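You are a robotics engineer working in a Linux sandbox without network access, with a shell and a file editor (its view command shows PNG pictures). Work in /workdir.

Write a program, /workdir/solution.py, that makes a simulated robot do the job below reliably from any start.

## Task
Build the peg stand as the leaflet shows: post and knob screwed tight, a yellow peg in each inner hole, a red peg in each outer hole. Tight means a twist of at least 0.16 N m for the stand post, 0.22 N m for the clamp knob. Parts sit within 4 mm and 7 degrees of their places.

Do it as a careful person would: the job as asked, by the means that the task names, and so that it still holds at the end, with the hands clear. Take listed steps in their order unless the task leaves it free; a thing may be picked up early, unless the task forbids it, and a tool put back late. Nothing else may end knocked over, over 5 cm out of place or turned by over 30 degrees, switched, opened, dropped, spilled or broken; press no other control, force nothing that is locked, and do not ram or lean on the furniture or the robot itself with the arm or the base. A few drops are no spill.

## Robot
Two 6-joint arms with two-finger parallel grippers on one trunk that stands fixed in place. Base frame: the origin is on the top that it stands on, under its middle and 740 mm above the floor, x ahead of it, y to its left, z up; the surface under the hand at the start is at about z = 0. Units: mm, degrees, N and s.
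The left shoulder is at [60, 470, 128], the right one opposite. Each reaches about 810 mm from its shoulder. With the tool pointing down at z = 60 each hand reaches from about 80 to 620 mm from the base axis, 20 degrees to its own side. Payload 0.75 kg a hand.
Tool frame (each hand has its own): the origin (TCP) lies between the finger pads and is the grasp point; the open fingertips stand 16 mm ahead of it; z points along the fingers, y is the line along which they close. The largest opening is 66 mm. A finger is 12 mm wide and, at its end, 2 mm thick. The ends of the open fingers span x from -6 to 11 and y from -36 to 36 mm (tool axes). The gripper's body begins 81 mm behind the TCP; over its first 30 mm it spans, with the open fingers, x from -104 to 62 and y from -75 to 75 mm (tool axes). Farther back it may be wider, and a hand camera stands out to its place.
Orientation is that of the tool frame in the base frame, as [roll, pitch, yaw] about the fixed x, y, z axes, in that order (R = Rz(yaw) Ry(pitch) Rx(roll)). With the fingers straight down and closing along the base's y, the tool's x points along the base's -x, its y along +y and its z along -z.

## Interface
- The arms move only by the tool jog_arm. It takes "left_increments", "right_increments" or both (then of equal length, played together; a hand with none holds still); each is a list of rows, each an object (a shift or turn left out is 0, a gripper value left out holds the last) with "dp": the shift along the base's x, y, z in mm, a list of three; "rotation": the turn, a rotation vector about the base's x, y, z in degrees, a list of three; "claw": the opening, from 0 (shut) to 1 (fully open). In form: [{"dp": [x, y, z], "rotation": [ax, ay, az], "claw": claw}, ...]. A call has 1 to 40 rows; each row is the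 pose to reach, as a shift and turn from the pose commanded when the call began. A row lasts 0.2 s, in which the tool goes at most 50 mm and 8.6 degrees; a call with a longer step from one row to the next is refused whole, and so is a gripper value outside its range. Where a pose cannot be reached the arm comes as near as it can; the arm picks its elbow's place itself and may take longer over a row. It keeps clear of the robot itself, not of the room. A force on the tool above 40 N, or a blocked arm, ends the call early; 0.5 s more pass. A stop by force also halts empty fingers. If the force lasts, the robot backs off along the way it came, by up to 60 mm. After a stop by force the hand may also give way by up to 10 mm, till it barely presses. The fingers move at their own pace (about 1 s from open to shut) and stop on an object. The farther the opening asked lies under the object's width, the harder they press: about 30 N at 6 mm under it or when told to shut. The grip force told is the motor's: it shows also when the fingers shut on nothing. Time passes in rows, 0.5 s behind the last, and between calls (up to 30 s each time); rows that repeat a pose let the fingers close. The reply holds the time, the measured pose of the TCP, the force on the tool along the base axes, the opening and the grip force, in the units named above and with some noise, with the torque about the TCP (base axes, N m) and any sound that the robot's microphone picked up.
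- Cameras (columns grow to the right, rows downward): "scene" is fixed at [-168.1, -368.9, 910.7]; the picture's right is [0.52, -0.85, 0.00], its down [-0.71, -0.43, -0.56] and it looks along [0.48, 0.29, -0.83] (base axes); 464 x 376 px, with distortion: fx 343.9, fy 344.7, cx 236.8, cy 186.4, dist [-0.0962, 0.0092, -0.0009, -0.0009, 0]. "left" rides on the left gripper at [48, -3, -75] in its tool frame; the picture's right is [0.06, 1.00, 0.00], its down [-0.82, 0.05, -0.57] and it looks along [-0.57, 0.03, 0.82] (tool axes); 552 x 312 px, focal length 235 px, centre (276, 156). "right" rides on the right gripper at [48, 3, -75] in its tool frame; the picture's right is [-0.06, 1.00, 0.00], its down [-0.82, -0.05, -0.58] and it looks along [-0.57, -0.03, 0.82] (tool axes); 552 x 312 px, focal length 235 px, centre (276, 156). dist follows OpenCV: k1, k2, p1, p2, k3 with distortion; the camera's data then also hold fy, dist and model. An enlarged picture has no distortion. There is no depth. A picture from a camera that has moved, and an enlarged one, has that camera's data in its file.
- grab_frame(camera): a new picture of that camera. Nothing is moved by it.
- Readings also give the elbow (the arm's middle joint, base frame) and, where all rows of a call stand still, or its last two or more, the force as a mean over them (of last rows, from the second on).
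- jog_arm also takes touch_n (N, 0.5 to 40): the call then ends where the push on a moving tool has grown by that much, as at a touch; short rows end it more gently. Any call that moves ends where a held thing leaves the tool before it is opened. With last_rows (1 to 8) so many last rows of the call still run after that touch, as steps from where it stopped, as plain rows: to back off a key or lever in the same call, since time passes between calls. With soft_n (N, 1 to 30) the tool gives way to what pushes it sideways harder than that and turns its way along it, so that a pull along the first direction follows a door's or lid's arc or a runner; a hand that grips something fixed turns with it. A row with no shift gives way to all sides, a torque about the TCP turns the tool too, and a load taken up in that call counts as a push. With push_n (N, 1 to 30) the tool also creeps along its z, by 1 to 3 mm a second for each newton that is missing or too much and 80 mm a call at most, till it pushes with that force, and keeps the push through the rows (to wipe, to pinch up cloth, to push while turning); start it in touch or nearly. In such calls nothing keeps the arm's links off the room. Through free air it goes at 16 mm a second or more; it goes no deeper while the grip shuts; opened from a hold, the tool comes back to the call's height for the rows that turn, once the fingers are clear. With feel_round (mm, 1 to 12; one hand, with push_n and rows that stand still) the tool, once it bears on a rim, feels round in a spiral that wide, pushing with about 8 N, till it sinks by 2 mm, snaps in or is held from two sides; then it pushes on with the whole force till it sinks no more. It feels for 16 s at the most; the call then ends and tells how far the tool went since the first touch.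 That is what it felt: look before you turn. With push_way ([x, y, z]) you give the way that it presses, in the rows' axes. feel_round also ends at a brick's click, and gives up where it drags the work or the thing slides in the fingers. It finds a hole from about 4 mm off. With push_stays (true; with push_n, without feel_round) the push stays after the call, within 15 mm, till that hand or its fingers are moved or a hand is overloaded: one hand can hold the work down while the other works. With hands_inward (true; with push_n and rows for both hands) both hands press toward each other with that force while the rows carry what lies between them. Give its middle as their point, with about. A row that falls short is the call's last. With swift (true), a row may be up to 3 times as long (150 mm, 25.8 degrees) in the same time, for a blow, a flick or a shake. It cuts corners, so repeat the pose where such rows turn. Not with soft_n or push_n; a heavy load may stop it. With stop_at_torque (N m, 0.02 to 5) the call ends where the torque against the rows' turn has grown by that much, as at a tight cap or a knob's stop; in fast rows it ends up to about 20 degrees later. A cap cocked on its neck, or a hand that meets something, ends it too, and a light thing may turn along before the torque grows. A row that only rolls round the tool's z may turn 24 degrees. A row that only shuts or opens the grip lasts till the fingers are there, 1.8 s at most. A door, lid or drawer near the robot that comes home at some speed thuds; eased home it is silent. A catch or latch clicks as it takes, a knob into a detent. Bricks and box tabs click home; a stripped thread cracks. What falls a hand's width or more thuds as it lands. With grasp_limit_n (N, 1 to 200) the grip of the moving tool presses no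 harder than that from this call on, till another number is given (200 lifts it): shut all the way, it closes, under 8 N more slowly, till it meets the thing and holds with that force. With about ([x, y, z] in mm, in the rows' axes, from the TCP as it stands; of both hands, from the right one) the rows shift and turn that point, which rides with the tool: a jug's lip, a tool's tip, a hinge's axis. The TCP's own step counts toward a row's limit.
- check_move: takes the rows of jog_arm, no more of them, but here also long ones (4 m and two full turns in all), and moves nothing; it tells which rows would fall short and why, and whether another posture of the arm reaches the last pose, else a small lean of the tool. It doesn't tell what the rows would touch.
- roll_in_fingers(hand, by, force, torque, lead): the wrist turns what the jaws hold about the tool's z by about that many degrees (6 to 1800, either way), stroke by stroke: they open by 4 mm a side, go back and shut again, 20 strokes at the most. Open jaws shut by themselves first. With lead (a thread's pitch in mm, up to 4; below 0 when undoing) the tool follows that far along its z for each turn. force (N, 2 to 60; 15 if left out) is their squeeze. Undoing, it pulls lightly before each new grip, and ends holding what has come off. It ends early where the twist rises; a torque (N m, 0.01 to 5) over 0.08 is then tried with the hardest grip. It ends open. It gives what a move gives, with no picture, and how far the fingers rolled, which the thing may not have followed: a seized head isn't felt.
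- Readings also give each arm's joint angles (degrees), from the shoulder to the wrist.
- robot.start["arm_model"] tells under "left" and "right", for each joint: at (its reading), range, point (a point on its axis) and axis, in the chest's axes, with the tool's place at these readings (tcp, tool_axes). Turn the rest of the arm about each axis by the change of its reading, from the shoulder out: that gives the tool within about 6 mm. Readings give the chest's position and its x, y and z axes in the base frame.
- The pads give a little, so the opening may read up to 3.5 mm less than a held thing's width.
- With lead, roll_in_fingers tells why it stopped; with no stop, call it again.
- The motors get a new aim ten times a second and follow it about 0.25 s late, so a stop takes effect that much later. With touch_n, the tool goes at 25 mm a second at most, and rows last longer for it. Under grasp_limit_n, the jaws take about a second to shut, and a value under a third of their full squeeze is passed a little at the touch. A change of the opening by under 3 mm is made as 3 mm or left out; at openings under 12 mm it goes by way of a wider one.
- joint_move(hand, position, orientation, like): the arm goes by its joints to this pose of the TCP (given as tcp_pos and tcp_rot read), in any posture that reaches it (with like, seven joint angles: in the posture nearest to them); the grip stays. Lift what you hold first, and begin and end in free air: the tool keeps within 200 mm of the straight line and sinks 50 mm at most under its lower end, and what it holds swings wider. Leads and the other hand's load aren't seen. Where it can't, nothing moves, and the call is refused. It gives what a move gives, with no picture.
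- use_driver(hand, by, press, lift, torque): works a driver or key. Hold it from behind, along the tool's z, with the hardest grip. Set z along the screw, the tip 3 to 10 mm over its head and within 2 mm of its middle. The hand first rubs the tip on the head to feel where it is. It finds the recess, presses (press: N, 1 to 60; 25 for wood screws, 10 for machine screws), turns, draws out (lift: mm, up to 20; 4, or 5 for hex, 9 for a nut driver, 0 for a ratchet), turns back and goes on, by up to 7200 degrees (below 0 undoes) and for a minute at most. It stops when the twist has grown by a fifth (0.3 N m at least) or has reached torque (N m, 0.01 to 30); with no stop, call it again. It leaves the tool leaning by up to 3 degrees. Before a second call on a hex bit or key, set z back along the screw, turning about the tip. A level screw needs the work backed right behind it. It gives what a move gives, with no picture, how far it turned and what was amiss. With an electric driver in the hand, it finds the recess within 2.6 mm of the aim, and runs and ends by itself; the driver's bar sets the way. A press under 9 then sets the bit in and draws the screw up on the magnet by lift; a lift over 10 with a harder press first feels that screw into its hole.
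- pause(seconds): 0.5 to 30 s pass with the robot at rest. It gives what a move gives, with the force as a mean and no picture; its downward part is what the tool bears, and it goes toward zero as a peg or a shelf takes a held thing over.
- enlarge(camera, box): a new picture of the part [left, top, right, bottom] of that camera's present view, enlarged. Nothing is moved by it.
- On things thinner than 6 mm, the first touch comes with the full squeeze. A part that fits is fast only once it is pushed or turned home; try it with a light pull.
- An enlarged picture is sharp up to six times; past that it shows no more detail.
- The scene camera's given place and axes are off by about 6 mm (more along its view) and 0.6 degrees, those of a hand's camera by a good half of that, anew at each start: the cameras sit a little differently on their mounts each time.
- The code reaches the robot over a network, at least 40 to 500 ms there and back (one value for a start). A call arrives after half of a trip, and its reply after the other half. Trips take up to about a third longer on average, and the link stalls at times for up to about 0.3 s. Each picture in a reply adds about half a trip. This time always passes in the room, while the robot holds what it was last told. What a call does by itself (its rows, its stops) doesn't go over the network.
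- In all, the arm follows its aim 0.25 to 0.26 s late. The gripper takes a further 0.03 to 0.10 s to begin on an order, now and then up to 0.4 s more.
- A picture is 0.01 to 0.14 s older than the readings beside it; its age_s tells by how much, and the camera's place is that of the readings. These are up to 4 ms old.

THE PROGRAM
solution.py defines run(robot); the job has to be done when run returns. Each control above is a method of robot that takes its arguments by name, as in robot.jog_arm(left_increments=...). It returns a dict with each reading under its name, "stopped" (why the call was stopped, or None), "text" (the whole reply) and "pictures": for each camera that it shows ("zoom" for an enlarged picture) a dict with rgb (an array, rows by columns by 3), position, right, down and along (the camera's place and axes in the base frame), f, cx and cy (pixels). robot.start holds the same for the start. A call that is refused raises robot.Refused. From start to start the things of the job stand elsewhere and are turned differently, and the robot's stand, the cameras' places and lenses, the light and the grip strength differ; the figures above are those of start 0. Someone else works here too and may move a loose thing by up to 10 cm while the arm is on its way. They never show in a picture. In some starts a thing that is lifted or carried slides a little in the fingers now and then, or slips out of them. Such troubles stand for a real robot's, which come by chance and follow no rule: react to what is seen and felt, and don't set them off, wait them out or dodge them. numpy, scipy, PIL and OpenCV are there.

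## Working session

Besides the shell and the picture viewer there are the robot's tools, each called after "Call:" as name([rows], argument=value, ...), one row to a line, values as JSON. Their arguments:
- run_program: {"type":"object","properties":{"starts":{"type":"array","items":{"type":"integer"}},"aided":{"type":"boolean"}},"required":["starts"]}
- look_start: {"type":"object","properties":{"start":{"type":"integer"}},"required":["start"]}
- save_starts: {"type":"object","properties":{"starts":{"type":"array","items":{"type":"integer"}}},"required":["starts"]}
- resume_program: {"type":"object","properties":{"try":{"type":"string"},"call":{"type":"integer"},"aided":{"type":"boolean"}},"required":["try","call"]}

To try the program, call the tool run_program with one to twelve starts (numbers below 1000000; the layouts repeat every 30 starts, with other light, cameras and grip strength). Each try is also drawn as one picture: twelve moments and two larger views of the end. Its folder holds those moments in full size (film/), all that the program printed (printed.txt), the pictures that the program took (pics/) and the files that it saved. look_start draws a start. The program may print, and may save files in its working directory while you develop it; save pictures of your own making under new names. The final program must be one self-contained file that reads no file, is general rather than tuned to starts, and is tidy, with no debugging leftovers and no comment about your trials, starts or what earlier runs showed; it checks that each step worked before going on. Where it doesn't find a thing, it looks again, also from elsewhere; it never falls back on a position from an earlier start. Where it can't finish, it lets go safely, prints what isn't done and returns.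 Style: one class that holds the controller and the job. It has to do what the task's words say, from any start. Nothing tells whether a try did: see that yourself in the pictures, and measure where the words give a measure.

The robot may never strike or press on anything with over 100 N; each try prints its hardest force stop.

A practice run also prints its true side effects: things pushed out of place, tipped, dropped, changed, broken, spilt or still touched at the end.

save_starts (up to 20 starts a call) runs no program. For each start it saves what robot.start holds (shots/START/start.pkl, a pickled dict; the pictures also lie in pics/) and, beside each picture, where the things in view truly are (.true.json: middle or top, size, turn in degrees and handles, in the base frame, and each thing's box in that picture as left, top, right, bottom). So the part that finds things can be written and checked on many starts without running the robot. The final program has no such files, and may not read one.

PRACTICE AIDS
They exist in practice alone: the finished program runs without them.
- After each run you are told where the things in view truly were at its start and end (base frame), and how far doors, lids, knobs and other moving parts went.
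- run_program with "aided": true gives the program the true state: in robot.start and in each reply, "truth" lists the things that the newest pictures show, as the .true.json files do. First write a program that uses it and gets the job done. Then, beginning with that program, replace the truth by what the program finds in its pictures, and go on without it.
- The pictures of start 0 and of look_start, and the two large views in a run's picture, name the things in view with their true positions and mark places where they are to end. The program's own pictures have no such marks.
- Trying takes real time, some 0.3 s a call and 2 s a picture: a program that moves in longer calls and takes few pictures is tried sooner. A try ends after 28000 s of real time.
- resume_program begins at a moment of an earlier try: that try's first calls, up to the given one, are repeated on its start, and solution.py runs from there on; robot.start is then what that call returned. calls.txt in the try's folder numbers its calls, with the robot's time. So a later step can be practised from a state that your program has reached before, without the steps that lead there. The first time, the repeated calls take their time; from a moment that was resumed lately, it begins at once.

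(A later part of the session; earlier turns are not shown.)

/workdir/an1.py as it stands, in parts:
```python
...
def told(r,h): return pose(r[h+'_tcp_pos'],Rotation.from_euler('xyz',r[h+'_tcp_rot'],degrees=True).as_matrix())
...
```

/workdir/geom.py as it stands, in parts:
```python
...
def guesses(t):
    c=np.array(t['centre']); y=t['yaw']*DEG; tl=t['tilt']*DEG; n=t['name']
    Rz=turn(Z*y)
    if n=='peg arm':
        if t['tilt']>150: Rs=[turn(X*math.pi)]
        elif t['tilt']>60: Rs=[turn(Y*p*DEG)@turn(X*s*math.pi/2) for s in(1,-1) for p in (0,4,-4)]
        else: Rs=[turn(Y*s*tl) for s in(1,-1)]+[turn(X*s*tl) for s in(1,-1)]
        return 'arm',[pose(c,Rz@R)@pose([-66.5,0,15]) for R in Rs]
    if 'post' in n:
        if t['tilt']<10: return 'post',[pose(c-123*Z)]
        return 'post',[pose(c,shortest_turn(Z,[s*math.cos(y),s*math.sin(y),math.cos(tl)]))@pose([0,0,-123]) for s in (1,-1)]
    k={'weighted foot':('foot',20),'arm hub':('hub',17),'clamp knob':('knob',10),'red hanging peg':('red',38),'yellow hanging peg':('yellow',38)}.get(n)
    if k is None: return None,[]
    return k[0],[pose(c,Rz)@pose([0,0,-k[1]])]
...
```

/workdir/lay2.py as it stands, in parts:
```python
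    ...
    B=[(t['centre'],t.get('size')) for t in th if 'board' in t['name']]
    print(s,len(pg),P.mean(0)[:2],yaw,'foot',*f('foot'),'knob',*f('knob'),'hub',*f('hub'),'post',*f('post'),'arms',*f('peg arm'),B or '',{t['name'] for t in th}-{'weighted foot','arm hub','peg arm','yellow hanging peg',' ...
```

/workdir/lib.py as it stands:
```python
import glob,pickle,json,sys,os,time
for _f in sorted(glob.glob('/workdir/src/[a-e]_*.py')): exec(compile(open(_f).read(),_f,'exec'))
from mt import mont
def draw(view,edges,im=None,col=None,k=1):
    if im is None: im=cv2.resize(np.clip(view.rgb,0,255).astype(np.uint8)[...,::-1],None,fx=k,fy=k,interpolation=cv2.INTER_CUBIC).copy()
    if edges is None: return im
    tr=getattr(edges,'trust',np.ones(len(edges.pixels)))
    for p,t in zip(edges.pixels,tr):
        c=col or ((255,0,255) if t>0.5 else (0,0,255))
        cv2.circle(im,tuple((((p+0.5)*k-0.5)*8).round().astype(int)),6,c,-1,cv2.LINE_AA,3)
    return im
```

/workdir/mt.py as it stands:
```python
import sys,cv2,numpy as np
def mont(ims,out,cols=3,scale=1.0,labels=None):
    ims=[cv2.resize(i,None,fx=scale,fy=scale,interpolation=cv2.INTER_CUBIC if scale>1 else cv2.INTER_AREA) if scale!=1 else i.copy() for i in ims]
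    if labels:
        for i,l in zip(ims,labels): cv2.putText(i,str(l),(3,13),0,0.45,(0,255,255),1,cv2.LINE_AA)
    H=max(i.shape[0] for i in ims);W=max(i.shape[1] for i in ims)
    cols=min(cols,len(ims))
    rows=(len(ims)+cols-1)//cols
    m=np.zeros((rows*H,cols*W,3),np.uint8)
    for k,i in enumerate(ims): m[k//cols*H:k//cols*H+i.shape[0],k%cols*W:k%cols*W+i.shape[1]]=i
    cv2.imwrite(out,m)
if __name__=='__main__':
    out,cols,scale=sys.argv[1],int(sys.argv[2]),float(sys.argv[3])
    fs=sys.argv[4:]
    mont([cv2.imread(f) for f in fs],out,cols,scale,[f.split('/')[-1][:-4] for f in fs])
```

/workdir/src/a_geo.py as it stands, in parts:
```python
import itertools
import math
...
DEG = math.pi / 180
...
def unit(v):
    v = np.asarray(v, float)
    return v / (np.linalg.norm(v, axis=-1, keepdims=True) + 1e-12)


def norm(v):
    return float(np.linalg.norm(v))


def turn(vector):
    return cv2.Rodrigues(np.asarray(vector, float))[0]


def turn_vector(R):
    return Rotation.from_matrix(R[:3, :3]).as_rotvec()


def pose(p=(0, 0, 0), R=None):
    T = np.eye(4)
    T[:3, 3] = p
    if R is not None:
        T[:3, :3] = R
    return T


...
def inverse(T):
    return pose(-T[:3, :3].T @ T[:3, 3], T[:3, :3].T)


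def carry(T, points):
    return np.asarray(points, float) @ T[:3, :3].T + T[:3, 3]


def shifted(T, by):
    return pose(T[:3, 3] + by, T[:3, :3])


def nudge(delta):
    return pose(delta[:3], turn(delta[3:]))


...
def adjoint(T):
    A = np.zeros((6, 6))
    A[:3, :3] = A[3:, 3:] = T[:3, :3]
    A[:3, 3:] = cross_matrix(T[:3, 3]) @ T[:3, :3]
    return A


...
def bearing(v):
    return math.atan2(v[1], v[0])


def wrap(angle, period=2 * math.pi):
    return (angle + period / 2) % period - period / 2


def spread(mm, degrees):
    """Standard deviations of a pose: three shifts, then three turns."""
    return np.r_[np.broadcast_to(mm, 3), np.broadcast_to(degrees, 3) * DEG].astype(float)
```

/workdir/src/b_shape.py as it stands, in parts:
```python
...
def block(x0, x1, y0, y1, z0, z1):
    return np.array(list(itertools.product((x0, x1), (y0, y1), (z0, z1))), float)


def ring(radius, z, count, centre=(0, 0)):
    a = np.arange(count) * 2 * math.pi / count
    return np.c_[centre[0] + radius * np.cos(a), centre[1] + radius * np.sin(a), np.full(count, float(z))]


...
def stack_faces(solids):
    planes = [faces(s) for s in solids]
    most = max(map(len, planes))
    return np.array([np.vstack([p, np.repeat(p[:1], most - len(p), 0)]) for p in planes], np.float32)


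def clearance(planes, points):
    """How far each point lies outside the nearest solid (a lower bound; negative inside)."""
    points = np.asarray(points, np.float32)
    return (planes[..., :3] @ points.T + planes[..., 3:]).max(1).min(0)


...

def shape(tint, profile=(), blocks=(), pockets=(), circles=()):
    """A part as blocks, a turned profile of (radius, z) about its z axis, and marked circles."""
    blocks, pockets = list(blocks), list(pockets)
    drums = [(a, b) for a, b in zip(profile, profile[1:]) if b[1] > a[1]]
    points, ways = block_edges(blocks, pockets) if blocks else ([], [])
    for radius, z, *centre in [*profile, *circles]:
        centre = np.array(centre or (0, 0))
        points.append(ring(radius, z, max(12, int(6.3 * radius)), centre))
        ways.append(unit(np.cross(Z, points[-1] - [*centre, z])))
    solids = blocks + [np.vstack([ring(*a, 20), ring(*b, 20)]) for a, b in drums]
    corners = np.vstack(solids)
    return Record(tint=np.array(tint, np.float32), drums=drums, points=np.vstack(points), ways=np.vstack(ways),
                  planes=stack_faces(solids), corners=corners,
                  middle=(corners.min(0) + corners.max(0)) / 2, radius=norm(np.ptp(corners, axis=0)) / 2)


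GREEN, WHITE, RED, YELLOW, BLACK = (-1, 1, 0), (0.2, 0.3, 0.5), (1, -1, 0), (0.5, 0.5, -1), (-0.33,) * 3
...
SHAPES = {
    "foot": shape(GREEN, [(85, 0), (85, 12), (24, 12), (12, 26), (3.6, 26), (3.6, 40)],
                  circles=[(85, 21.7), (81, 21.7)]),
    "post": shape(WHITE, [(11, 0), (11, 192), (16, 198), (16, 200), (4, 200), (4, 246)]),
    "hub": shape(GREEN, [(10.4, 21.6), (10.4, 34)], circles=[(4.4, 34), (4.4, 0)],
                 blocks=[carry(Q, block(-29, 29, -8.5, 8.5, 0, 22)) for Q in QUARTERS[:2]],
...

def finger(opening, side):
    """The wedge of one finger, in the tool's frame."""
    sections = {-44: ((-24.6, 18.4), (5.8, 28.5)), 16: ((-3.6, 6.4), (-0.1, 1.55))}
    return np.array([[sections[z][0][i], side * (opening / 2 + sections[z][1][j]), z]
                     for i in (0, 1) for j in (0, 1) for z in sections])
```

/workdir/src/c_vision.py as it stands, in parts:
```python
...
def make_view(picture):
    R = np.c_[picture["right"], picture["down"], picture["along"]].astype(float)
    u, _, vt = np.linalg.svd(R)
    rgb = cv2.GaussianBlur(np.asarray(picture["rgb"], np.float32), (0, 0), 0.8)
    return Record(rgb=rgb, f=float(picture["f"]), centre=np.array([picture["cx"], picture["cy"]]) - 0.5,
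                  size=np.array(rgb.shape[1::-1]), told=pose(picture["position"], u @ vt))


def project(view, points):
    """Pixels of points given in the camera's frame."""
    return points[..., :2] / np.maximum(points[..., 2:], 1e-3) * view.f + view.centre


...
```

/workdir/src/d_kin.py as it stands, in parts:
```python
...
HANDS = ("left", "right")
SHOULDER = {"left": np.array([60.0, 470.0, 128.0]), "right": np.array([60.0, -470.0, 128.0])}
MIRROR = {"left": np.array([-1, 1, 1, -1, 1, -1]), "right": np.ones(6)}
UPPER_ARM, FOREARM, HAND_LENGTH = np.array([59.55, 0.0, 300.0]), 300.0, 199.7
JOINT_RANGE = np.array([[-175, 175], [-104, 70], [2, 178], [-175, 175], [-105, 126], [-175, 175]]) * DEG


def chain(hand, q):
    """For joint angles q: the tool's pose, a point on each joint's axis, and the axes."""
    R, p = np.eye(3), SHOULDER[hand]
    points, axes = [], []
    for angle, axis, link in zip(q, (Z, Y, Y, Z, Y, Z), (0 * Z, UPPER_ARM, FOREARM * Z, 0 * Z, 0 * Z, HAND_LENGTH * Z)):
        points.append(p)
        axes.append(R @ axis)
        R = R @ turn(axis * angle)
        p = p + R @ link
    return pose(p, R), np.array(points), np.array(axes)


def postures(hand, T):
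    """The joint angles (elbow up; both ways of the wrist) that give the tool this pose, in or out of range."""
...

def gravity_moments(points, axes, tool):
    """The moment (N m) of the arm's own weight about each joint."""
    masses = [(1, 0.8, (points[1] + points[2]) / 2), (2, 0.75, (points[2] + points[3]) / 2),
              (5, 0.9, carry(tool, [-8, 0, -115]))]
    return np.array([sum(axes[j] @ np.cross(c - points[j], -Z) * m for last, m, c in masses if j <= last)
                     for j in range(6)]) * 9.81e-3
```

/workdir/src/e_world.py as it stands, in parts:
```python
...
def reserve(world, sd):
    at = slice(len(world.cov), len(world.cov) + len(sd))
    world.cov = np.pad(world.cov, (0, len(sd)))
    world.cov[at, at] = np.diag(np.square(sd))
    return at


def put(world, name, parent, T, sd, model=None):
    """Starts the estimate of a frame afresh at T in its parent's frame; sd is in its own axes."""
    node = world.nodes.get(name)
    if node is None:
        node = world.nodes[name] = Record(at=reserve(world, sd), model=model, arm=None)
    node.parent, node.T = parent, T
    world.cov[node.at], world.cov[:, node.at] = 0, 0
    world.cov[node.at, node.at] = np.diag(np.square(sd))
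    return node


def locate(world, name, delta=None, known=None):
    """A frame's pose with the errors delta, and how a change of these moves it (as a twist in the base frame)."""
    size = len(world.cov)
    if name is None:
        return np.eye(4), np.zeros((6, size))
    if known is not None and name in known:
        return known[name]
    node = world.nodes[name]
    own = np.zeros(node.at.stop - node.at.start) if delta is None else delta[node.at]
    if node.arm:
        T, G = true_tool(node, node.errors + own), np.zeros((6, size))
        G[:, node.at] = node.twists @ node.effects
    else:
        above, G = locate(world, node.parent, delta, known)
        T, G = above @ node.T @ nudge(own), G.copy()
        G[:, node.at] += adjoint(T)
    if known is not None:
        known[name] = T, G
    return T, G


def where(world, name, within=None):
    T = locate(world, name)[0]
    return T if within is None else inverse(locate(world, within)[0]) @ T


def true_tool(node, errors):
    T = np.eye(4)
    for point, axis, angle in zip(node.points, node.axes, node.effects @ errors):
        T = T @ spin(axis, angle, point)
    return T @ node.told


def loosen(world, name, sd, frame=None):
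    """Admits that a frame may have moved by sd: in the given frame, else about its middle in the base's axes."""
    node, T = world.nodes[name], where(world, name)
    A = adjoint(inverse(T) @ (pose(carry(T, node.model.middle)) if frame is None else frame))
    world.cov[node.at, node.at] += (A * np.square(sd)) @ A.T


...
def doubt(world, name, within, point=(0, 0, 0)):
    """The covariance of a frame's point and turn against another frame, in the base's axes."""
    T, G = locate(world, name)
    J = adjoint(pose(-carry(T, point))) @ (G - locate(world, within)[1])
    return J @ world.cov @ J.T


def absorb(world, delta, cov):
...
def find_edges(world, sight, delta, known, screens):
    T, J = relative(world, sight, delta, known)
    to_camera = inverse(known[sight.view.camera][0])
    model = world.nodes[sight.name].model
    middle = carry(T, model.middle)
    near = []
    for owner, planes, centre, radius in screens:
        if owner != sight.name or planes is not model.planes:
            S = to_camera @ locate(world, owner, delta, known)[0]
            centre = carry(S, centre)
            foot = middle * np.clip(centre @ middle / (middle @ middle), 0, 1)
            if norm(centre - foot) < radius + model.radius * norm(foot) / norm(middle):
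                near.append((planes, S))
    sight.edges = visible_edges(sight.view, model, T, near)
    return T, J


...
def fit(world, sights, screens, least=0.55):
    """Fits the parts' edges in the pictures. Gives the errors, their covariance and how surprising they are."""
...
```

```bash
cd /workdir && python - <<'E'
import re
p='src/b_shape.py'; s=open(p).read()
s=s.replace('''def shape(tint,''','''def skin(solids, step):
    """Points all over the surfaces of convex solids, about a step apart."""
    points = []
    for corners in solids:
        for triangle in corners[ConvexHull(corners).simplices]:
            count = 1 + int(np.linalg.norm(triangle - np.roll(triangle, 1, 0), axis=1).max() / (0.7 * step))
            weights = np.array([(i, j, count - i - j) for i in range(count + 1) for j in range(count + 1 - i)])
            points.append(weights @ triangle / count)
    points = np.vstack([*solids, *points])
    return points[np.unique((points / step).round(), axis=0, return_index=True)[1]]


def shape(tint,''')
s=s.replace('''    corners = np.vstack(solids)
    return Record(tint=np.array(tint, np.float32), drums=drums, points=np.vstack(points), ways=np.vstack(ways),
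                  planes=stack_faces(solids), corners=corners,
''','''    corners, points = np.vstack(solids), np.vstack(points)
    return Record(tint=np.array(tint, np.float32), drums=drums, points=points, ways=np.vstack(ways),
                  solids=solids, planes=stack_faces(solids), corners=corners,
''')
i=s.index('def finger(')
s=s[:i]+'''for _model in SHAPES.values():
    _model.skin = np.vstack([skin(_model.solids, 5.0), _model.points[::5]])

PALM = [block(-36, 36, -75, 75, -135, -81), block(-104, -36, -28, 28, -135, -81), block(30, 62, -16, 16, -112, -66),
        block(-36, 36, -36, 36, -235, -135)]


def taper(opening, side, sections):
    """A piece of one finger in the tool's frame, from its cross sections {z: (x range, y range past the opening)}."""
    return np.array([[sections[z][0][i], side * (opening / 2 + sections[z][1][j]), z]
                     for i in (0, 1) for j in (0, 1) for z in sections])


@functools.lru_cache(maxsize=None)
def gripper(opening):
    """The model of a hand at this opening; the edges that it shows are those of its fingertips."""
    tip, middle, root = ((-3.0, 7.0), (-0.1, 1.55)), ((-24, 19), (5.8, 28.5)), ((-28, 26), (3, 40))
    fingers = [taper(opening, side, {-44: middle, 16: tip}) for side in (1, -1)]
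    model = shape(BLACK, blocks=fingers)
    shown = model.points[:, 2] > -25
    model.points, model.ways = model.points[shown], model.ways[shown]
    fingers += [taper(opening, side, {-81: root, -42: (middle[0], root[1])}) for side in (1, -1)]
    model.fingers, model.body = stack_faces(fingers), stack_faces(fingers + PALM)
    model.outline = np.vstack(fingers + PALM)
    return model
'''
s=s.replace(''')
}
for _model''',''')
}
for _model''').replace('}\n\n\nfor _model','}\nfor _model')
open(p,'w').write(s)
p='src/a_geo.py'; s=open(p).read()
s=s.replace('import itertools','import functools\nimport itertools')
s+='''

def between(A, B, share):
    return pose(A[:3, 3] + share * (B[:3, 3] - A[:3, 3]), turn(share * turn_vector(B @ inverse(A))) @ A[:3, :3])


def gap_between(A, B):
    """How far two poses are apart: distance and angle."""
    return norm(B[:3, 3] - A[:3, 3]), norm(turn_vector(B @ inverse(A)))


def pointing(azimuth, tilt=0.0, roll=0.0):
    """A tool's axes: fingers down, then swung up by tilt toward the azimuth, and rolled about themselves."""
    return turn(Z * azimuth) @ turn(-Y * tilt) @ np.diag([-1.0, 1.0, -1.0]) @ turn(Z * roll)
'''
open(p,'w').write(s)

p='src/d_kin.py'; s=open(p).read()
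i=s.index('def gravity_moments')
s=s[:i].replace('''

def chain(''','''FRICTION = np.array([0.36, 0.55, 0.45, 0.18, 0.12, 0.36]) * DEG  # how far a moving joint trails its command
SAG = np.array([0, 0.15, 0.14, 0.9, 0.55, 0]) * DEG  # how far a joint sinks under its command for each N m
# What the readings don't know: joint offsets, flex for each N m, the base's pose, and a rest that changes on the way.
ARM_ERRORS = np.r_[np.array([2, 1.5, 2, 4, 3, 2, 0.08, 0.2, 0.4, 0.4]) * DEG, spread((6, 4, 2), (0.3, 0.5, 0.3)),
                   spread(0.7, 0.12)]


def chain(''')+'''def gravity_moments(tool, points, axes):
    """The moment (N m) of the arm's own weight about each joint."""
    centres = np.array([(points[1] + points[2]) / 2, (points[2] + points[3]) / 2, carry(tool, [-8, 0, -115])])
    masses = np.array([0.8, 0.75, 0.9]) * (np.arange(6)[:, None] <= [1, 2, 5])
    levers = masses @ centres - masses.sum(1)[:, None] * points
    return (axes[:, 1] * levers[:, 0] - axes[:, 0] * levers[:, 1]) * 9.81e-3


def joint_command(hand, q, lag):
    """The pose to command so that the joints come to rest at q, each trailing by lag."""
    return chain(hand, q + lag - SAG * gravity_moments(*chain(hand, q)))[0]


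def sharpen(hand, q, told):
    """Joint readings made finer with the reading of the tool's pose."""
    tool, points, axes = chain(hand, q)
    per_mm = 0.3 * DEG
    rows = np.vstack([np.cross(axes, tool[:3, 3] - points).T * per_mm, axes.T, np.eye(6)])
    miss = np.r_[(told[:3, 3] - tool[:3, 3]) * per_mm, turn_vector(told @ inverse(tool)), np.zeros(6)]
    return q + np.linalg.lstsq(rows, miss, rcond=None)[0]


def joint_effects(hand, q):
    return np.c_[np.eye(6), np.diag(gravity_moments(*chain(hand, q)))[:, 1:5]]


def true_tool(arm, errors, q=None):
    """The tool's true pose at the readings q, and the twists by which the arm's errors move it."""
    effects = arm.effects if q is None else joint_effects(arm.hand, q)
    tool, points, axes = chain(arm.hand, (arm.q if q is None else q) + effects @ errors[:10])
    shoulder = pose(SHOULDER[arm.hand])
    T = shoulder @ nudge(errors[10:16]) @ inverse(shoulder) @ tool @ arm.residue @ nudge(errors[16:])
    return T, np.c_[np.vstack([np.cross(points, axes).T, axes.T]) @ effects, adjoint(shoulder), adjoint(T)]


def reach(arm, T, near=None, margin=0.0):
    """The readings, nearest to near first, at which the tool is truly at T with each joint margin inside its range."""
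    near = arm.q if near is None else near
    shoulder = pose(SHOULDER[arm.hand])
    T = shoulder @ inverse(nudge(arm.errors[10:16])) @ inverse(shoulder) @ T @ inverse(arm.residue @ nudge(arm.errors[16:]))
    found = []
    for q in postures(arm.hand, T):
        q = wrap(q - joint_effects(arm.hand, q) @ arm.errors[:10])
        if (q > JOINT_RANGE[:, 0] + margin).all() and (q < JOINT_RANGE[:, 1] - margin).all():
            found.append(q)
    return sorted(found, key=lambda q: norm(q - near))
'''
s=s.replace("[[-175, 175], [-104, 70], [2, 178], [-175, 175], [-105, 126], [-175, 175]]","[[-172, 172], [-101, 68], [20, 175], [-172, 172], [-103, 124], [-172, 172]]")
open(p,'w').write(s)

p='src/e_world.py'; s=open(p).read()
s=s.replace('''        T, G = true_tool(node, node.errors + own), np.zeros((6, size))
        G[:, node.at] = node.twists @ node.effects
''','''        G = np.zeros((6, size))
        T, G[:, node.at] = true_tool(node, node.errors + own)
''').replace("node.arm:","node.hand:").replace("model=model, arm=None","model=model, hand=None")
i=s.index('def true_tool'); j=s.index('def loosen')
s=s[:i]+'''def fade(world, arm, travel):
    """Forgets that part of an arm's error which changes as its joints travel."""
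    at, kept = slice(arm.at.stop - 6, arm.at.stop), math.exp(-travel / (50 * DEG))
    arm.errors[-6:] *= kept
    world.cov[at] *= kept
    world.cov[:, at] *= kept
    world.cov[at, at] += np.diag(ARM_ERRORS[-6:] ** 2) * (1 - kept ** 2)


'''+s[j:]
s=s.replace("if owner != sight.name or planes is not model.planes:","if owner != sight.name:")
open(p,'w').write(s)
E
cat > src/g_job.py <<'E'


# ---------------------------------------------------------------- the controller and the job

class Trouble(Exception):
    """A step did not work."""


class PegStand:
    def __init__(self, robot):
        self.robot = robot
        self.world = Record(nodes={}, cov=np.zeros((0, 0)))
        self.parts, self.arms, self.lenses, self.views = {}, {}, {}, {}
        self.surroundings = skin([np.vstack([ring(45, 0, 12), ring(45, 500, 12, (-60, 0))])], 20)
        self.random = np.random.default_rng(0)
        for hand in HANDS:
            self.arms[hand] = self.world.nodes[hand] = Record(
                hand=hand, at=reserve(self.world, ARM_ERRORS), errors=np.zeros(len(ARM_ERRORS)), model=None,
                q=np.zeros(6), lag=np.zeros(6), held=None)
            put(self.world, hand + " fingers", hand, np.eye(4), spread((1.0, 0.2, 0.5), 0.05))
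        self.read(robot.start)
        for hand, arm in self.arms.items():
            self.lenses[hand] = make_view(robot.start["pictures"][hand])
            arm.mount = inverse(arm.told) @ self.lenses[hand].told
            put(self.world, hand + " camera", hand, arm.mount, spread(3.0, 0.35))

    # ------------------------------------------------------------ readings and motion

    def read(self, reply):
        for hand, arm in self.arms.items():
            arm.told = pose(reply[hand + "_tcp_pos"],
                            Rotation.from_euler("xyz", reply[hand + "_tcp_rot"], degrees=True).as_matrix())
            q = sharpen(hand, np.delete(reply[hand + "_joint angles"], 2) * DEG * MIRROR[hand], arm.told)
            moved, arm.q = q - arm.q, q
            arm.lag = np.where(np.abs(moved) > 0.3 * DEG, np.sign(moved) * FRICTION,
                               np.clip(arm.lag - moved, -FRICTION, FRICTION))
            arm.effects, arm.residue = joint_effects(hand, q), inverse(chain(hand, q)[0]) @ arm.told
            arm.opening = reply[hand + "_gripper_width"]
            arm.force, arm.torque = np.array(reply[hand + "_force"]), np.array(reply[hand + "_wrist_torque"])
            self.world.nodes[hand + " fingers"].model = gripper(round(arm.opening * 2) / 2)
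            fade(self.world, arm, np.maximum(np.abs(moved) - 0.05 * DEG, 0).sum())
        return reply

    def at(self, name, within=None):
        return where(self.world, name, within)

    def follow(self, hand, poses, opening=None, **options):
        """Leads the tool through true poses, one in each row, with the joints' friction and sag allowed for."""
        arm, path = self.arms[hand], [self.arms[hand].q]
        for T in poses:
            found = reach(arm, T, path[-1], -2 * DEG)
            if not found or np.abs(found[0] - path[-1]).max() > 45 * DEG:
                raise Trouble(f"the {hand} hand cannot follow its path")
            path.append(found[0])
        path = np.array(path)
        start, rows, lag = joint_command(hand, arm.q, arm.lag), [], arm.lag
        for i in range(1, len(path)):
            ahead = path[min(i + 3, len(path) - 1)] - path[max(0, min(i - 1, len(path) - 5))]
            lag = FRICTION * np.clip(ahead / (0.06 * DEG), -1, 1)
            T = joint_command(hand, path[i], lag)
            rows.append({"dp": (T[:3, 3] - start[:3, 3]).tolist(),
                         "rotation": (turn_vector(T @ inverse(start)) / DEG).tolist()})
            if opening is not None:
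                rows[-1]["claw"] = opening / 66
        arm.lag = lag + path[-1] - arm.q
        return self.read(self.robot.jog_arm(**{hand + "_increments": rows}, **options))

    def glide(self, hand, goal, pace=20.0, **options):
        """Moves the tool along a straight line, by at most pace (mm) in a row."""
        start = self.at(hand)
        distance, angle = gap_between(start, goal)
        count = min(40, 1 + int(max(distance / pace, angle / (5 * DEG))))
        return self.follow(hand, [between(start, goal, (i + 1) / count) for i in range(count)], **options)

    def settle(self, hand, goal, within=1.0, tries=4):
        """Corrects the tool's pose until it is within a distance of the goal."""
        for _ in range(tries):
            distance, angle = gap_between(self.at(hand), goal)
            if distance < within and angle < 0.5 * within * DEG:
                break
            self.glide(hand, goal)

    def set_jaws(self, hand, opening, force=200):
        rows = [{"claw": float(np.clip(opening / 66, 0, 1))}]
        return self.read(self.robot.jog_arm(**{hand + "_increments": rows}, grasp_limit_n=force))

    def swing(self, hand, q):
        """Moves the joints straight to q."""
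        T = joint_command(hand, q, FRICTION * np.sign(q - self.arms[hand].q))
        return self.read(self.robot.joint_move(
            hand=hand, position=T[:3, 3].tolist(), like=np.insert(q * MIRROR[hand] / DEG, 2, 0).tolist(),
            orientation=Rotation.from_matrix(T[:3, :3]).as_euler("xyz", degrees=True).tolist()))

    # ------------------------------------------------------------ keeping clear

    def obstacles(self, hand, ignore=()):
        """Points on all that this hand and its load must not touch."""
        other = self.arms[other_hand(hand)]
        links = chain(other.hand, other.q)[1]
        forearm = np.linspace(links[2], links[3], 12)[:, None] + 38 * np.vstack([np.eye(3), -np.eye(3)])
        points = [self.surroundings, forearm.reshape(-1, 3),
                  carry(self.at(other.hand), gripper_skin(2 * round(other.opening / 2)))]
        points += [carry(self.at(name), part.model.skin) for name, part in self.parts.items()
                   if name not in ignore and name != self.arms[hand].held]
        return np.vstack(points).astype(np.float32)

    def load(self, hand):
        """The held part's model and its pose in the tool's frame, or None."""
        held = self.arms[hand].held
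        return held and (self.parts[held].model, self.at(held, hand))

    def room(self, hand, q, obstacles, opening=None, load=None):
        """The least clearance of a hand, its forearm and its load in a posture."""
        arm = self.arms[hand]
        T, model = true_tool(arm, arm.errors, q)[0], gripper(2 * round((arm.opening if opening is None else opening) / 2))
        elbow, wrist = chain(hand, q)[1][2:4]
        along = np.clip((obstacles - elbow) @ (wrist - elbow) / FOREARM ** 2, 0, 1)
        gaps = [np.linalg.norm(obstacles - elbow - along[:, None] * (wrist - elbow), axis=1).min() - 40,
                carry(T, model.outline)[:, 2].min() - MAT_TOP,
                gap_to(model.body, T, HAND_MIDDLE, HAND_RADIUS, obstacles)]
        if load:
            part, T = load[0], T @ load[1]
            gaps += [carry(T, part.corners)[:, 2].min() - MAT_TOP, gap_to(part.planes, T, part.middle, part.radius, obstacles)]
        return min(gaps)

    def route(self, hand, goal):
        """Postures that lead to the goal posture through free air."""
        arm, obstacles, load = self.arms[hand], self.obstacles(hand), self.load(hand)
        ends = [(q, true_tool(arm, arm.errors, q)[0], self.room(hand, q, obstacles, load=load)) for q in (arm.q, goal)]

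        def clear(a, b):
            count = 2 + int(np.abs(b - a) @ LEVERS / 22)
            for share in sorted(np.arange(1, count + 1) / count, key=lambda s: (s * 3.7 + 0.3) % 1):
                q = a + share * (b - a)
                needed = min([TRAVEL_ROOM] + [room - 1 + 0.1 * np.abs(q - end) @ LEVERS for end, _, room in ends])
                if self.room(hand, q, obstacles, load=load) < needed:
                    return False
            return True

        def stops(q, T):
            inward = unit((SHOULDER[hand] - T[:3, 3]) * [1, 1, 0])
            shifts = [up * Z + back * inward for up, back in ((70, 0), (0, 90), (70, 90), (160, 50), (40, 190), (260, 90))]
            return [found[0] for by in shifts if (found := reach(arm, shifted(T, by), q))]

        if clear(arm.q, goal):
            return [goal]
        trees = [[[arm.q]], [[goal]]]
        offers = [[q, side] for pair in itertools.zip_longest(*(stops(*end[:2]) for end in ends))
                  for side, q in enumerate(pair) if q is not None]
        for attempt in range(160):
            q, side = offers[attempt] if attempt < len(offers) else (np.clip(
                arm.q + self.random.random() * (goal - arm.q) + self.random.normal([0, -25, 0, 0, 0, 0], 28) * DEG,
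                *JOINT_RANGE.T), attempt % 2)
            if self.room(hand, q, obstacles, load=load) < TRAVEL_ROOM:
                continue
            nearest = [sorted(tree, key=lambda branch: np.abs(branch[-1] - q) @ LEVERS) for tree in trees]
            own = next((branch for branch in nearest[side][:2] if clear(branch[-1], q)), None)
            if own:
                trees[side].append(own + [q])
                for branch in nearest[1 - side][:3]:
                    if clear(branch[-1], q):
                        first, last = (own, branch) if side == 0 else (branch, own)
                        return first[1:] + [q] + last[::-1]
        raise Trouble(f"no free way for the {hand} hand")

    def travel(self, hand, goal):
        """Takes the arm through free air to a posture."""
        arm = self.arms[hand]
        for stop in self.route(hand, goal):
            start = arm.q
            count = 1 + int(np.abs(stop - start) @ LEVERS / 600)
            for i in range(count):
                self.swing(hand, start + (stop - start) * (i + 1) / count)

    # ------------------------------------------------------------ looking

    def picture(self, hand, points=None, margin=12.0):
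        """An enlarged picture that shows these points, or the part of the view that the fingers leave free."""
        lens, arm = self.lenses[hand], self.arms[hand]
        if points is None:
            low, high = np.array([0.2, 0]) * lens.size, np.array([0.8, 0.6]) * lens.size
        else:
            seen = carry(inverse(self.at(hand + " camera")), points)
            pixels, border = project(lens, seen), margin * lens.f / np.maximum(seen[:, 2:], 40)
            low, high = (pixels - border).min(0).clip(0, lens.size), (pixels + border).max(0).clip(0, lens.size)
        size = (lens.size * np.clip(((high - low) / lens.size).max(), 1 / 5, 1)).round()
        corner = ((low + high - size) / 2).clip(0, lens.size - size).round()
        box = [int(v) for v in (*corner, *(corner + size))]
        view = self.views[hand] = make_view(self.robot.enlarge(camera=hand, box=box)["pictures"]["zoom"])
        view.camera = hand + " camera"
        arm.residue = inverse(chain(hand, arm.q)[0]) @ view.told @ inverse(arm.mount)
        return view

    def screens(self, hand):
        """What can hide an edge from this hand's camera."""
        own, far = (self.world.nodes[h + " fingers"].model for h in (hand, other_hand(hand)))
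        return ([(name, part.model.planes, part.model.middle, part.model.radius) for name, part in self.parts.items()]
                + [(hand + " fingers", own.fingers, -30 * Z, 100), (other_hand(hand) + " fingers", far.body, HAND_MIDDLE, HAND_RADIUS)])

    def match(self, hand, view, names=None):
        """Updates the estimate from a picture. Gives the sighting of each part that should show in it."""
        names = [*self.parts, hand + " fingers"] if names is None else names
        sights = [Record(view=view, name=name, quality=0.0, edges=None) for name in names]
        delta, cov, surprise = fit(self.world, sights, self.screens(hand))
        if surprise < 150:
            absorb(self.world, delta, cov)
        view.sights, view.surprise = {s.name: s for s in sights if s.edges is not None}, surprise
        return view.sights

    def look(self, hand, *names, margin=12.0):
        points = np.vstack([carry(self.at(n), self.parts[n].model.corners) for n in names]) if names else None
        return self.match(hand, self.picture(hand, points, margin))

    def vantage(self, hand, point, distance, azimuth, tilt):
        """The tool's pose from which its camera has the point well clear of the fingers."""
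        R = pointing(azimuth, tilt)
        return pose(point - R @ (self.arms[hand].mount[:3, 3] + distance * unit([-0.3, 0, 1])), R)
E
python - <<'E'
p='/workdir/src/b_shape.py'; s=open(p).read()
s+='''

@functools.lru_cache(maxsize=None)
def gripper_skin(opening):
    return skin(list(gripper(opening).outline.reshape(-1, 8, 3)), 10.0)


def gap_to(planes, T, middle, radius, points):
    """The clearance between solids at T, which lie within a radius of their middle, and points."""
    near = points[np.linalg.norm(points - carry(T, middle).astype(np.float32), axis=1) < radius + 40]
    return float(clearance(planes, carry(inverse(T), near)).min()) if len(near) else 40.0
'''
s=s.replace('''        block(-36, 36, -36, 36, -235, -135)]
''','''        block(-36, 36, -36, 36, -235, -135)]
HAND_MIDDLE, HAND_RADIUS = -105 * Z, 140.0
MAT_TOP = 8.0
''')
open(p,'w').write(s)
p='/workdir/src/d_kin.py'; s=open(p).read()
s=s.replace('''

def chain(''','''LEVERS = np.array([450, 450, 350, 170, 200, 90])  # about how far (mm) the hand sweeps for a radian of each joint
TRAVEL_ROOM = 22.0


def other_hand(hand):
    return HANDS[1 - HANDS.index(hand)]


def chain(''',1)
open(p,'w').write(s)
E
sed -i 's/\[a-e\]_/[a-z]_/' lib.py
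cat > devjob.py <<'E'
"""development wrapper: logging, truth seeding, checkpoints"""
from geom import *
np.set_printoptions(linewidth=200,suppress=True,precision=1)
KIND={'weighted foot':'foot','arm hub':'hub','clamp knob':'knob','red hanging peg':'red','yellow hanging peg':'yellow','peg arm':'arm','stand post':'post'}
LOG=open('log.txt','a')
class Tap:
    def __init__(s,robot,n=0): s.r=robot; s.n=n; s.start=robot.start; s.Refused=robot.Refused; s.t=0; s.truth=robot.start.get('truth'); s.last=None
    def __getattr__(s,name):
        if name.startswith('__'): raise AttributeError(name)
        def f(**k):
            s.n+=1
            try: r=getattr(s.r,name)(**k)
            except s.Refused as e: note('REFUSED',name,e); raise
            s.t=r.get('time_s',s.t); s.truth=r.get('truth',s.truth); s.last=r
            extra=[l for l in r['text'].split('\n') if not l.startswith(('left_','right_','time_s','chest','left joints','right joints')) and name!='enlarge']
            if extra or r.get('stopped'): note('  <%s>'%name,r.get('stopped'),' | '.join(extra)[:400])
            return r
        return f
CUR=[None]
def note(*a):
    t=CUR[0]; print('[%d %.0fs]'%(t.n,t.t) if t else '',*[round(x,2) if isinstance(x,float) else x for x in a],file=LOG,flush=True)
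def pr(T): return '%s %s'%(T[:3,3],Rotation.from_matrix(T[:3,:3]).as_euler('xyz',degrees=True))
class Dev(PegStand):
    def __init__(s,robot,state=None):
        tap=CUR[0]=Tap(robot)
        if state:
            s.__dict__.update(pickle.load(open(state,'rb'))); tap.n=s.n; s.robot=tap; s.read(robot.start)
            for n,p in s.parts.items(): p.model=SHAPES[p.kind]
        else: super().__init__(tap)
    def save(s,tag):
        s.n=s.robot.n; d={k:v for k,v in s.__dict__.items() if k not in('robot','views')}; d['views']={}
        pickle.dump(d,open(f'ck_{tag}.pkl','wb')); note('checkpoint',tag,'call',s.n)
    def match(s,hand,view,names=None):
        r=super().match(hand,view,names); im=draw(view,None)
        for x in r.values(): draw(view,x.edges,im)
        os.makedirs('o',exist_ok=True); cv2.imwrite('o/%04d.jpg'%s.robot.n,im,[1,90])
        note('  see',hand,'f%d'%view.f,'chi %.0f'%view.surprise,' '.join('%s:%.2f'%(n.replace(' ',''),x.quality) for n,x in r.items() if x.edges.share>0.2))
        return r
    def seed(s,pick={}):
        count={}
        for t in s.robot.start['truth']:
            k,Ws=guesses(t)
            if k is None: continue
            count[k]=count.get(k,0)+1; n=k+(str(count[k]) if k in('arm','red','yellow') else '')
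            p=s.parts[n]=put(s.world,n,None,Ws[pick.get(n,0)],np.zeros(6),SHAPES[k]); p.kind=k
            flat=t['tilt']==0
            loosen(s.world,n,spread((.5,.5,.15),(.15,.15,1 if k in('arm','hub') else 0)) if flat else spread(3,3))
    def true(s,kind):
        return [(t['centre'],t['yaw'],t['tilt']) for t in s.robot.truth or [] if KIND.get(t['name'])==kind]
    def est(s,n):
        T=s.at(n); return '%s mid %s z %s yaw %.1f'%(n,carry(T,s.parts[n].model.middle),T[:3,2]/DEG,bearing(T[:3,0])/DEG)
    def go(s,h,T,within=1.0):
        s.travel(h,reach(s.arms[h],T)[0]); s.settle(h,T,within)
    def err(s,h,T):
        A=s.at(h); return '%s %s'%(A[:3,3]-T[:3,3],turn_vector(A@inverse(T))/DEG)
E
cat > solution.py <<'E'
import sys; sys.path.insert(0,'/workdir')
from devjob import *
def run(robot):
    j=Dev(robot); j.seed(); shots=[]
    for h in HANDS: j.match(h,j.picture(h,carry(j.at(h),block(-10,10,-45,45,-25,16))),[h+' fingers'])
    for h in ('right','left'):
        sg=1 if h=='left' else -1
        for p,d,da,t,roll in (((260,0),400,0,5,0),((300,sg*250),380,0,-10,0),((440,sg*30),400,0,15,0),((470,sg*260),380,0,5,0),((260,sg*120),330,50*sg,15,0),((300,sg*120),330,-60*sg,15,0)):
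            p=np.array([*p,20.]); az=bearing(p-SHOULDER[h])+da*DEG
            T=j.vantage(h,p,d,az,t*DEG); q=reach(j.arms[h],T)
            if not q: note('no reach',h,p); continue
            t0=time.time(); j.travel(h,q[0]); note('travel',j.err(h,T),time.time()-t0)
            j.look(h); shots.append((j.views[h],j.at(h+' camera')))
        note('errors',j.arms[h].errors/ARM_ERRORS, np.sqrt(np.diag(doubt(j.world,h,None)))/spread(1,1))
        T=pose([200,sg*380,280],pointing(bearing([140,-sg*90]))); j.travel(h,reach(j.arms[h],T)[0])
    j.save('survey'); pickle.dump([(v.rgb.astype(np.uint8),v.f,v.centre,C) for v,C in shots],open('shots.pkl','wb'))
    h='right'; T=pose([230,-80,290],pointing(bearing([170,390])))
    j.travel(h,reach(j.arms[h],T)[0]); note('travel',j.err(h,T))
    for i in range(10):
        G=T@nudge(j.random.normal(0,spread(3,1))) if i else T
        for k in range(3): j.glide(h,G); note(i,'glide',j.err(h,G))
        G=shifted(G,-12*Z); j.glide(h,G,pace=3); note(i,'   down',j.err(h,G))
E
python -c "
from lib import *
print({k:len(v.skin) for k,v in SHAPES.items()},len(gripper_skin(66)))"
```

```text
{'foot': 2629, 'post': 866, 'hub': 741, 'knob': 395, 'arm': 662, 'red': 314, 'yellow': 314} 1372
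```

Call:
run_program(starts=[12], aided=true)

```text
start 12: the program crashed; ended at 24 s after 21 calls; force stops 0; side effects: none; picture: runs/008_start12/film.png
truly, at the start (base frame, mm): weighted foot middle [314.0, -30.0, 28.0], turned 79.0 degrees; arm hub middle [388.0, 109.0, 25.0], turned -77.0 degrees; peg arm middle [197.0, 158.0, 10.0], turned 10.0 degrees; yellow hanging peg middle [220.0, -193.0, 46.0], turned -94.0 degrees; red hanging peg middle [213.0, -293.0, 46.0], turned -94.0 degrees; peg arm middle [203.0, 323.0, 14.0], turned -96.0 degrees; yellow hanging peg middle [281.0, -248.0, 46.0], turned -94.0 degrees; red hanging peg middle [217.0, -243.0, 46.0], turned -94.0 degrees; peg arm middle [337.0, 259.0, 27.0], turned 131.0 degrees; yellow hanging peg middle [274.0, -348.0, 46.0], turned -94.0 degrees; red hanging peg middle [285.0, -198.0, 46.0], turned -94.0 degrees; peg arm middle [461.0, 307.0, 14.0], turned -96.0 degrees; yellow hanging peg middle [209.0, -343.0, 46.0], turned -94.0 degrees; red hanging peg middle [278.0, -298.0, 46.0], turned -94.0 degrees; stand post middle [339.0, -218.0, 131.0], turned 76.0 degrees; clamp knob middle [341.0, -292.0, 18.0], turned -129.0 degrees
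truly, at the end (base frame, mm): weighted foot middle [314.0, -30.0, 28.0], turned 79.0 degrees; arm hub middle [388.0, 109.0, 25.0], turned -77.0 degrees; peg arm middle [197.0, 158.0, 10.0], turned 10.0 degrees; yellow hanging peg middle [220.0, -193.0, 46.0], turned -94.0 degrees; red hanging peg middle [213.0, -293.0, 46.0], turned -94.0 degrees; peg arm middle [203.0, 323.0, 14.0], turned -96.0 degrees; yellow hanging peg middle [281.0, -248.0, 46.0], turned -94.0 degrees; red hanging peg middle [217.0, -243.0, 46.0], turned -94.0 degrees; peg arm middle [337.0, 259.0, 27.0], turned 131.0 degrees; red hanging peg middle [285.0, -198.0, 46.0], turned -94.0 degrees; peg arm middle [461.0, 307.0, 14.0], turned -96.0 degrees; red hanging peg middle [278.0, -298.0, 46.0], turned -94.0 degrees; stand post middle [339.0, -218.0, 131.0], turned 76.0 degrees; yellow t-shirt middle [376.0, 559.0, 32.0], its own corners (two of the hem, then the upper outer ends) [[377.0, 639.0, 1.0], [380.0, 566.0, 1.0], [274.0, 518.0, 1.0], [457.0, 608.0, 1.0]], the middle of its top edge [346.0, 477.0, 5.0], 20% lying open; peg stand leaflet middle [665.0, 206.0, 133.0], turned -95.0 degrees
Traceback (most recent call last):
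  File "solution.py", line 15, in run
    T=pose([200,sg*380,280],pointing(bearing([140,-sg*90]))); j.travel(h,reach(j.arms[h],T)[0])
                                                              ~~~~~~~~^^^^^^^^^^^^^^^^^^^^^^^^^
  File "/workdir/src/g_job.py", line 173, in travel
    self.swing(hand, start + (stop - start) * (i + 1) / count)
    ~~~~~~~~~~^^^^^^^^^^^^^^^^^^^^^^^^^^^^^^^^^^^^^^^^^^^^^^^^
  File "/workdir/src/g_job.py", line 90, in swing
    return self.read(self.robot.joint_move(
                     ~~~~~~~~~~~~~~~~~~~~~^
  File "/workdir/devjob.py", line 12, in f
    try: r=getattr(s.r,name)(**k)
           ~~~~~~~~~~~~~~~~~^^^^^
Refused: it found no way there; nothing moved
```

```bash
cd /workdir && cat runs/008_start12/log.txt | cut -c1-330; ls runs/008_start12 runs/008_start12/o
```

```text
[1 0s]   see left f298 chi 1 leftfingers:0.85
[2 0s]   see right f306 chi 3 rightfingers:0.87
[4 4s] travel [-1.6 -0.2 -0.1] [-0.1  0.   0.1] 4.19
[5 4s]   see right f392 chi 17 foot:0.83 hub:0.83 arm1:0.87 arm3:0.59 rightfingers:0.87
[6 6s] travel [-0.  -0.3 -0.3] [ 0.1  0.2 -0.2] 2.66
[7 6s]   see right f392 chi 36 foot:0.73 yellow1:0.74 red1:0.82 yellow2:0.85 red2:0.84 yellow3:0.78 red3:0.75 red4:0.88 post:0.83 knob:0.87 rightfingers:0.87
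[8 7s] travel [-1.2  0.5 -0.3] [-0.2  0.1  0.4] 2.65
[9 7s]   see right f392 chi 23 foot:0.82 hub:0.86 arm1:0.76 arm4:0.61 rightfingers:0.86
[10 9s] travel [-0.7 -0.5 -0.6] [ 0.3  0.3 -0.2] 2.29
[11 9s]   see right f392 chi 6 foot:0.75 post:0.82 rightfingers:0.88
[14 14s] travel [-1.   0.9  0.6] [ 0.1 -0.2  0.1] 7.82
[15 14s]   see right f392 chi 30 foot:0.74 yellow1:0.71 red1:0.61 yellow2:0.69 red2:0.73 red3:0.72 red4:0.71 post:0.81 knob:0.74 rightfingers:0.89
[18 21s] travel [ 0.4 -0.7  0.9] [-0.1  0.2 -0. ] 10.33
[19 21s]   see right f392 chi 11 foot:0.74 hub:0.81 arm1:0.53 yellow1:0.77 yellow2:0.87 red2:0.76 red3:0.75 post:0.78 rightfingers:0.87
[19 21s] errors [ 0.3  0.2 -0.4 -0.5  0.4 -0.1 -0.6 -0.2  1.1  0.4 -0.   0.1 -0.3 -0.3  0.6  0.   0.6 -0.3 -0.1  1.2  0.1 -0.6] [0.4 0.5 0.5 0.1 0.1 0.1]
[21 24s] REFUSED joint_move it found no way there; nothing moved
runs/008_start12:
calls.txt
film
film.png
log.txt
o
pics
printed.txt
solution.py

runs/008_start12/o:
0001.jpg
0002.jpg
0005.jpg
0007.jpg
0009.jpg
0011.jpg
0015.jpg
0019.jpg
```

```bash
cd /workdir && python mt.py v/a.png 3 1 runs/008_start12/o/00{05,07,09,11,15,19}.jpg
```

```text
(no output)
```

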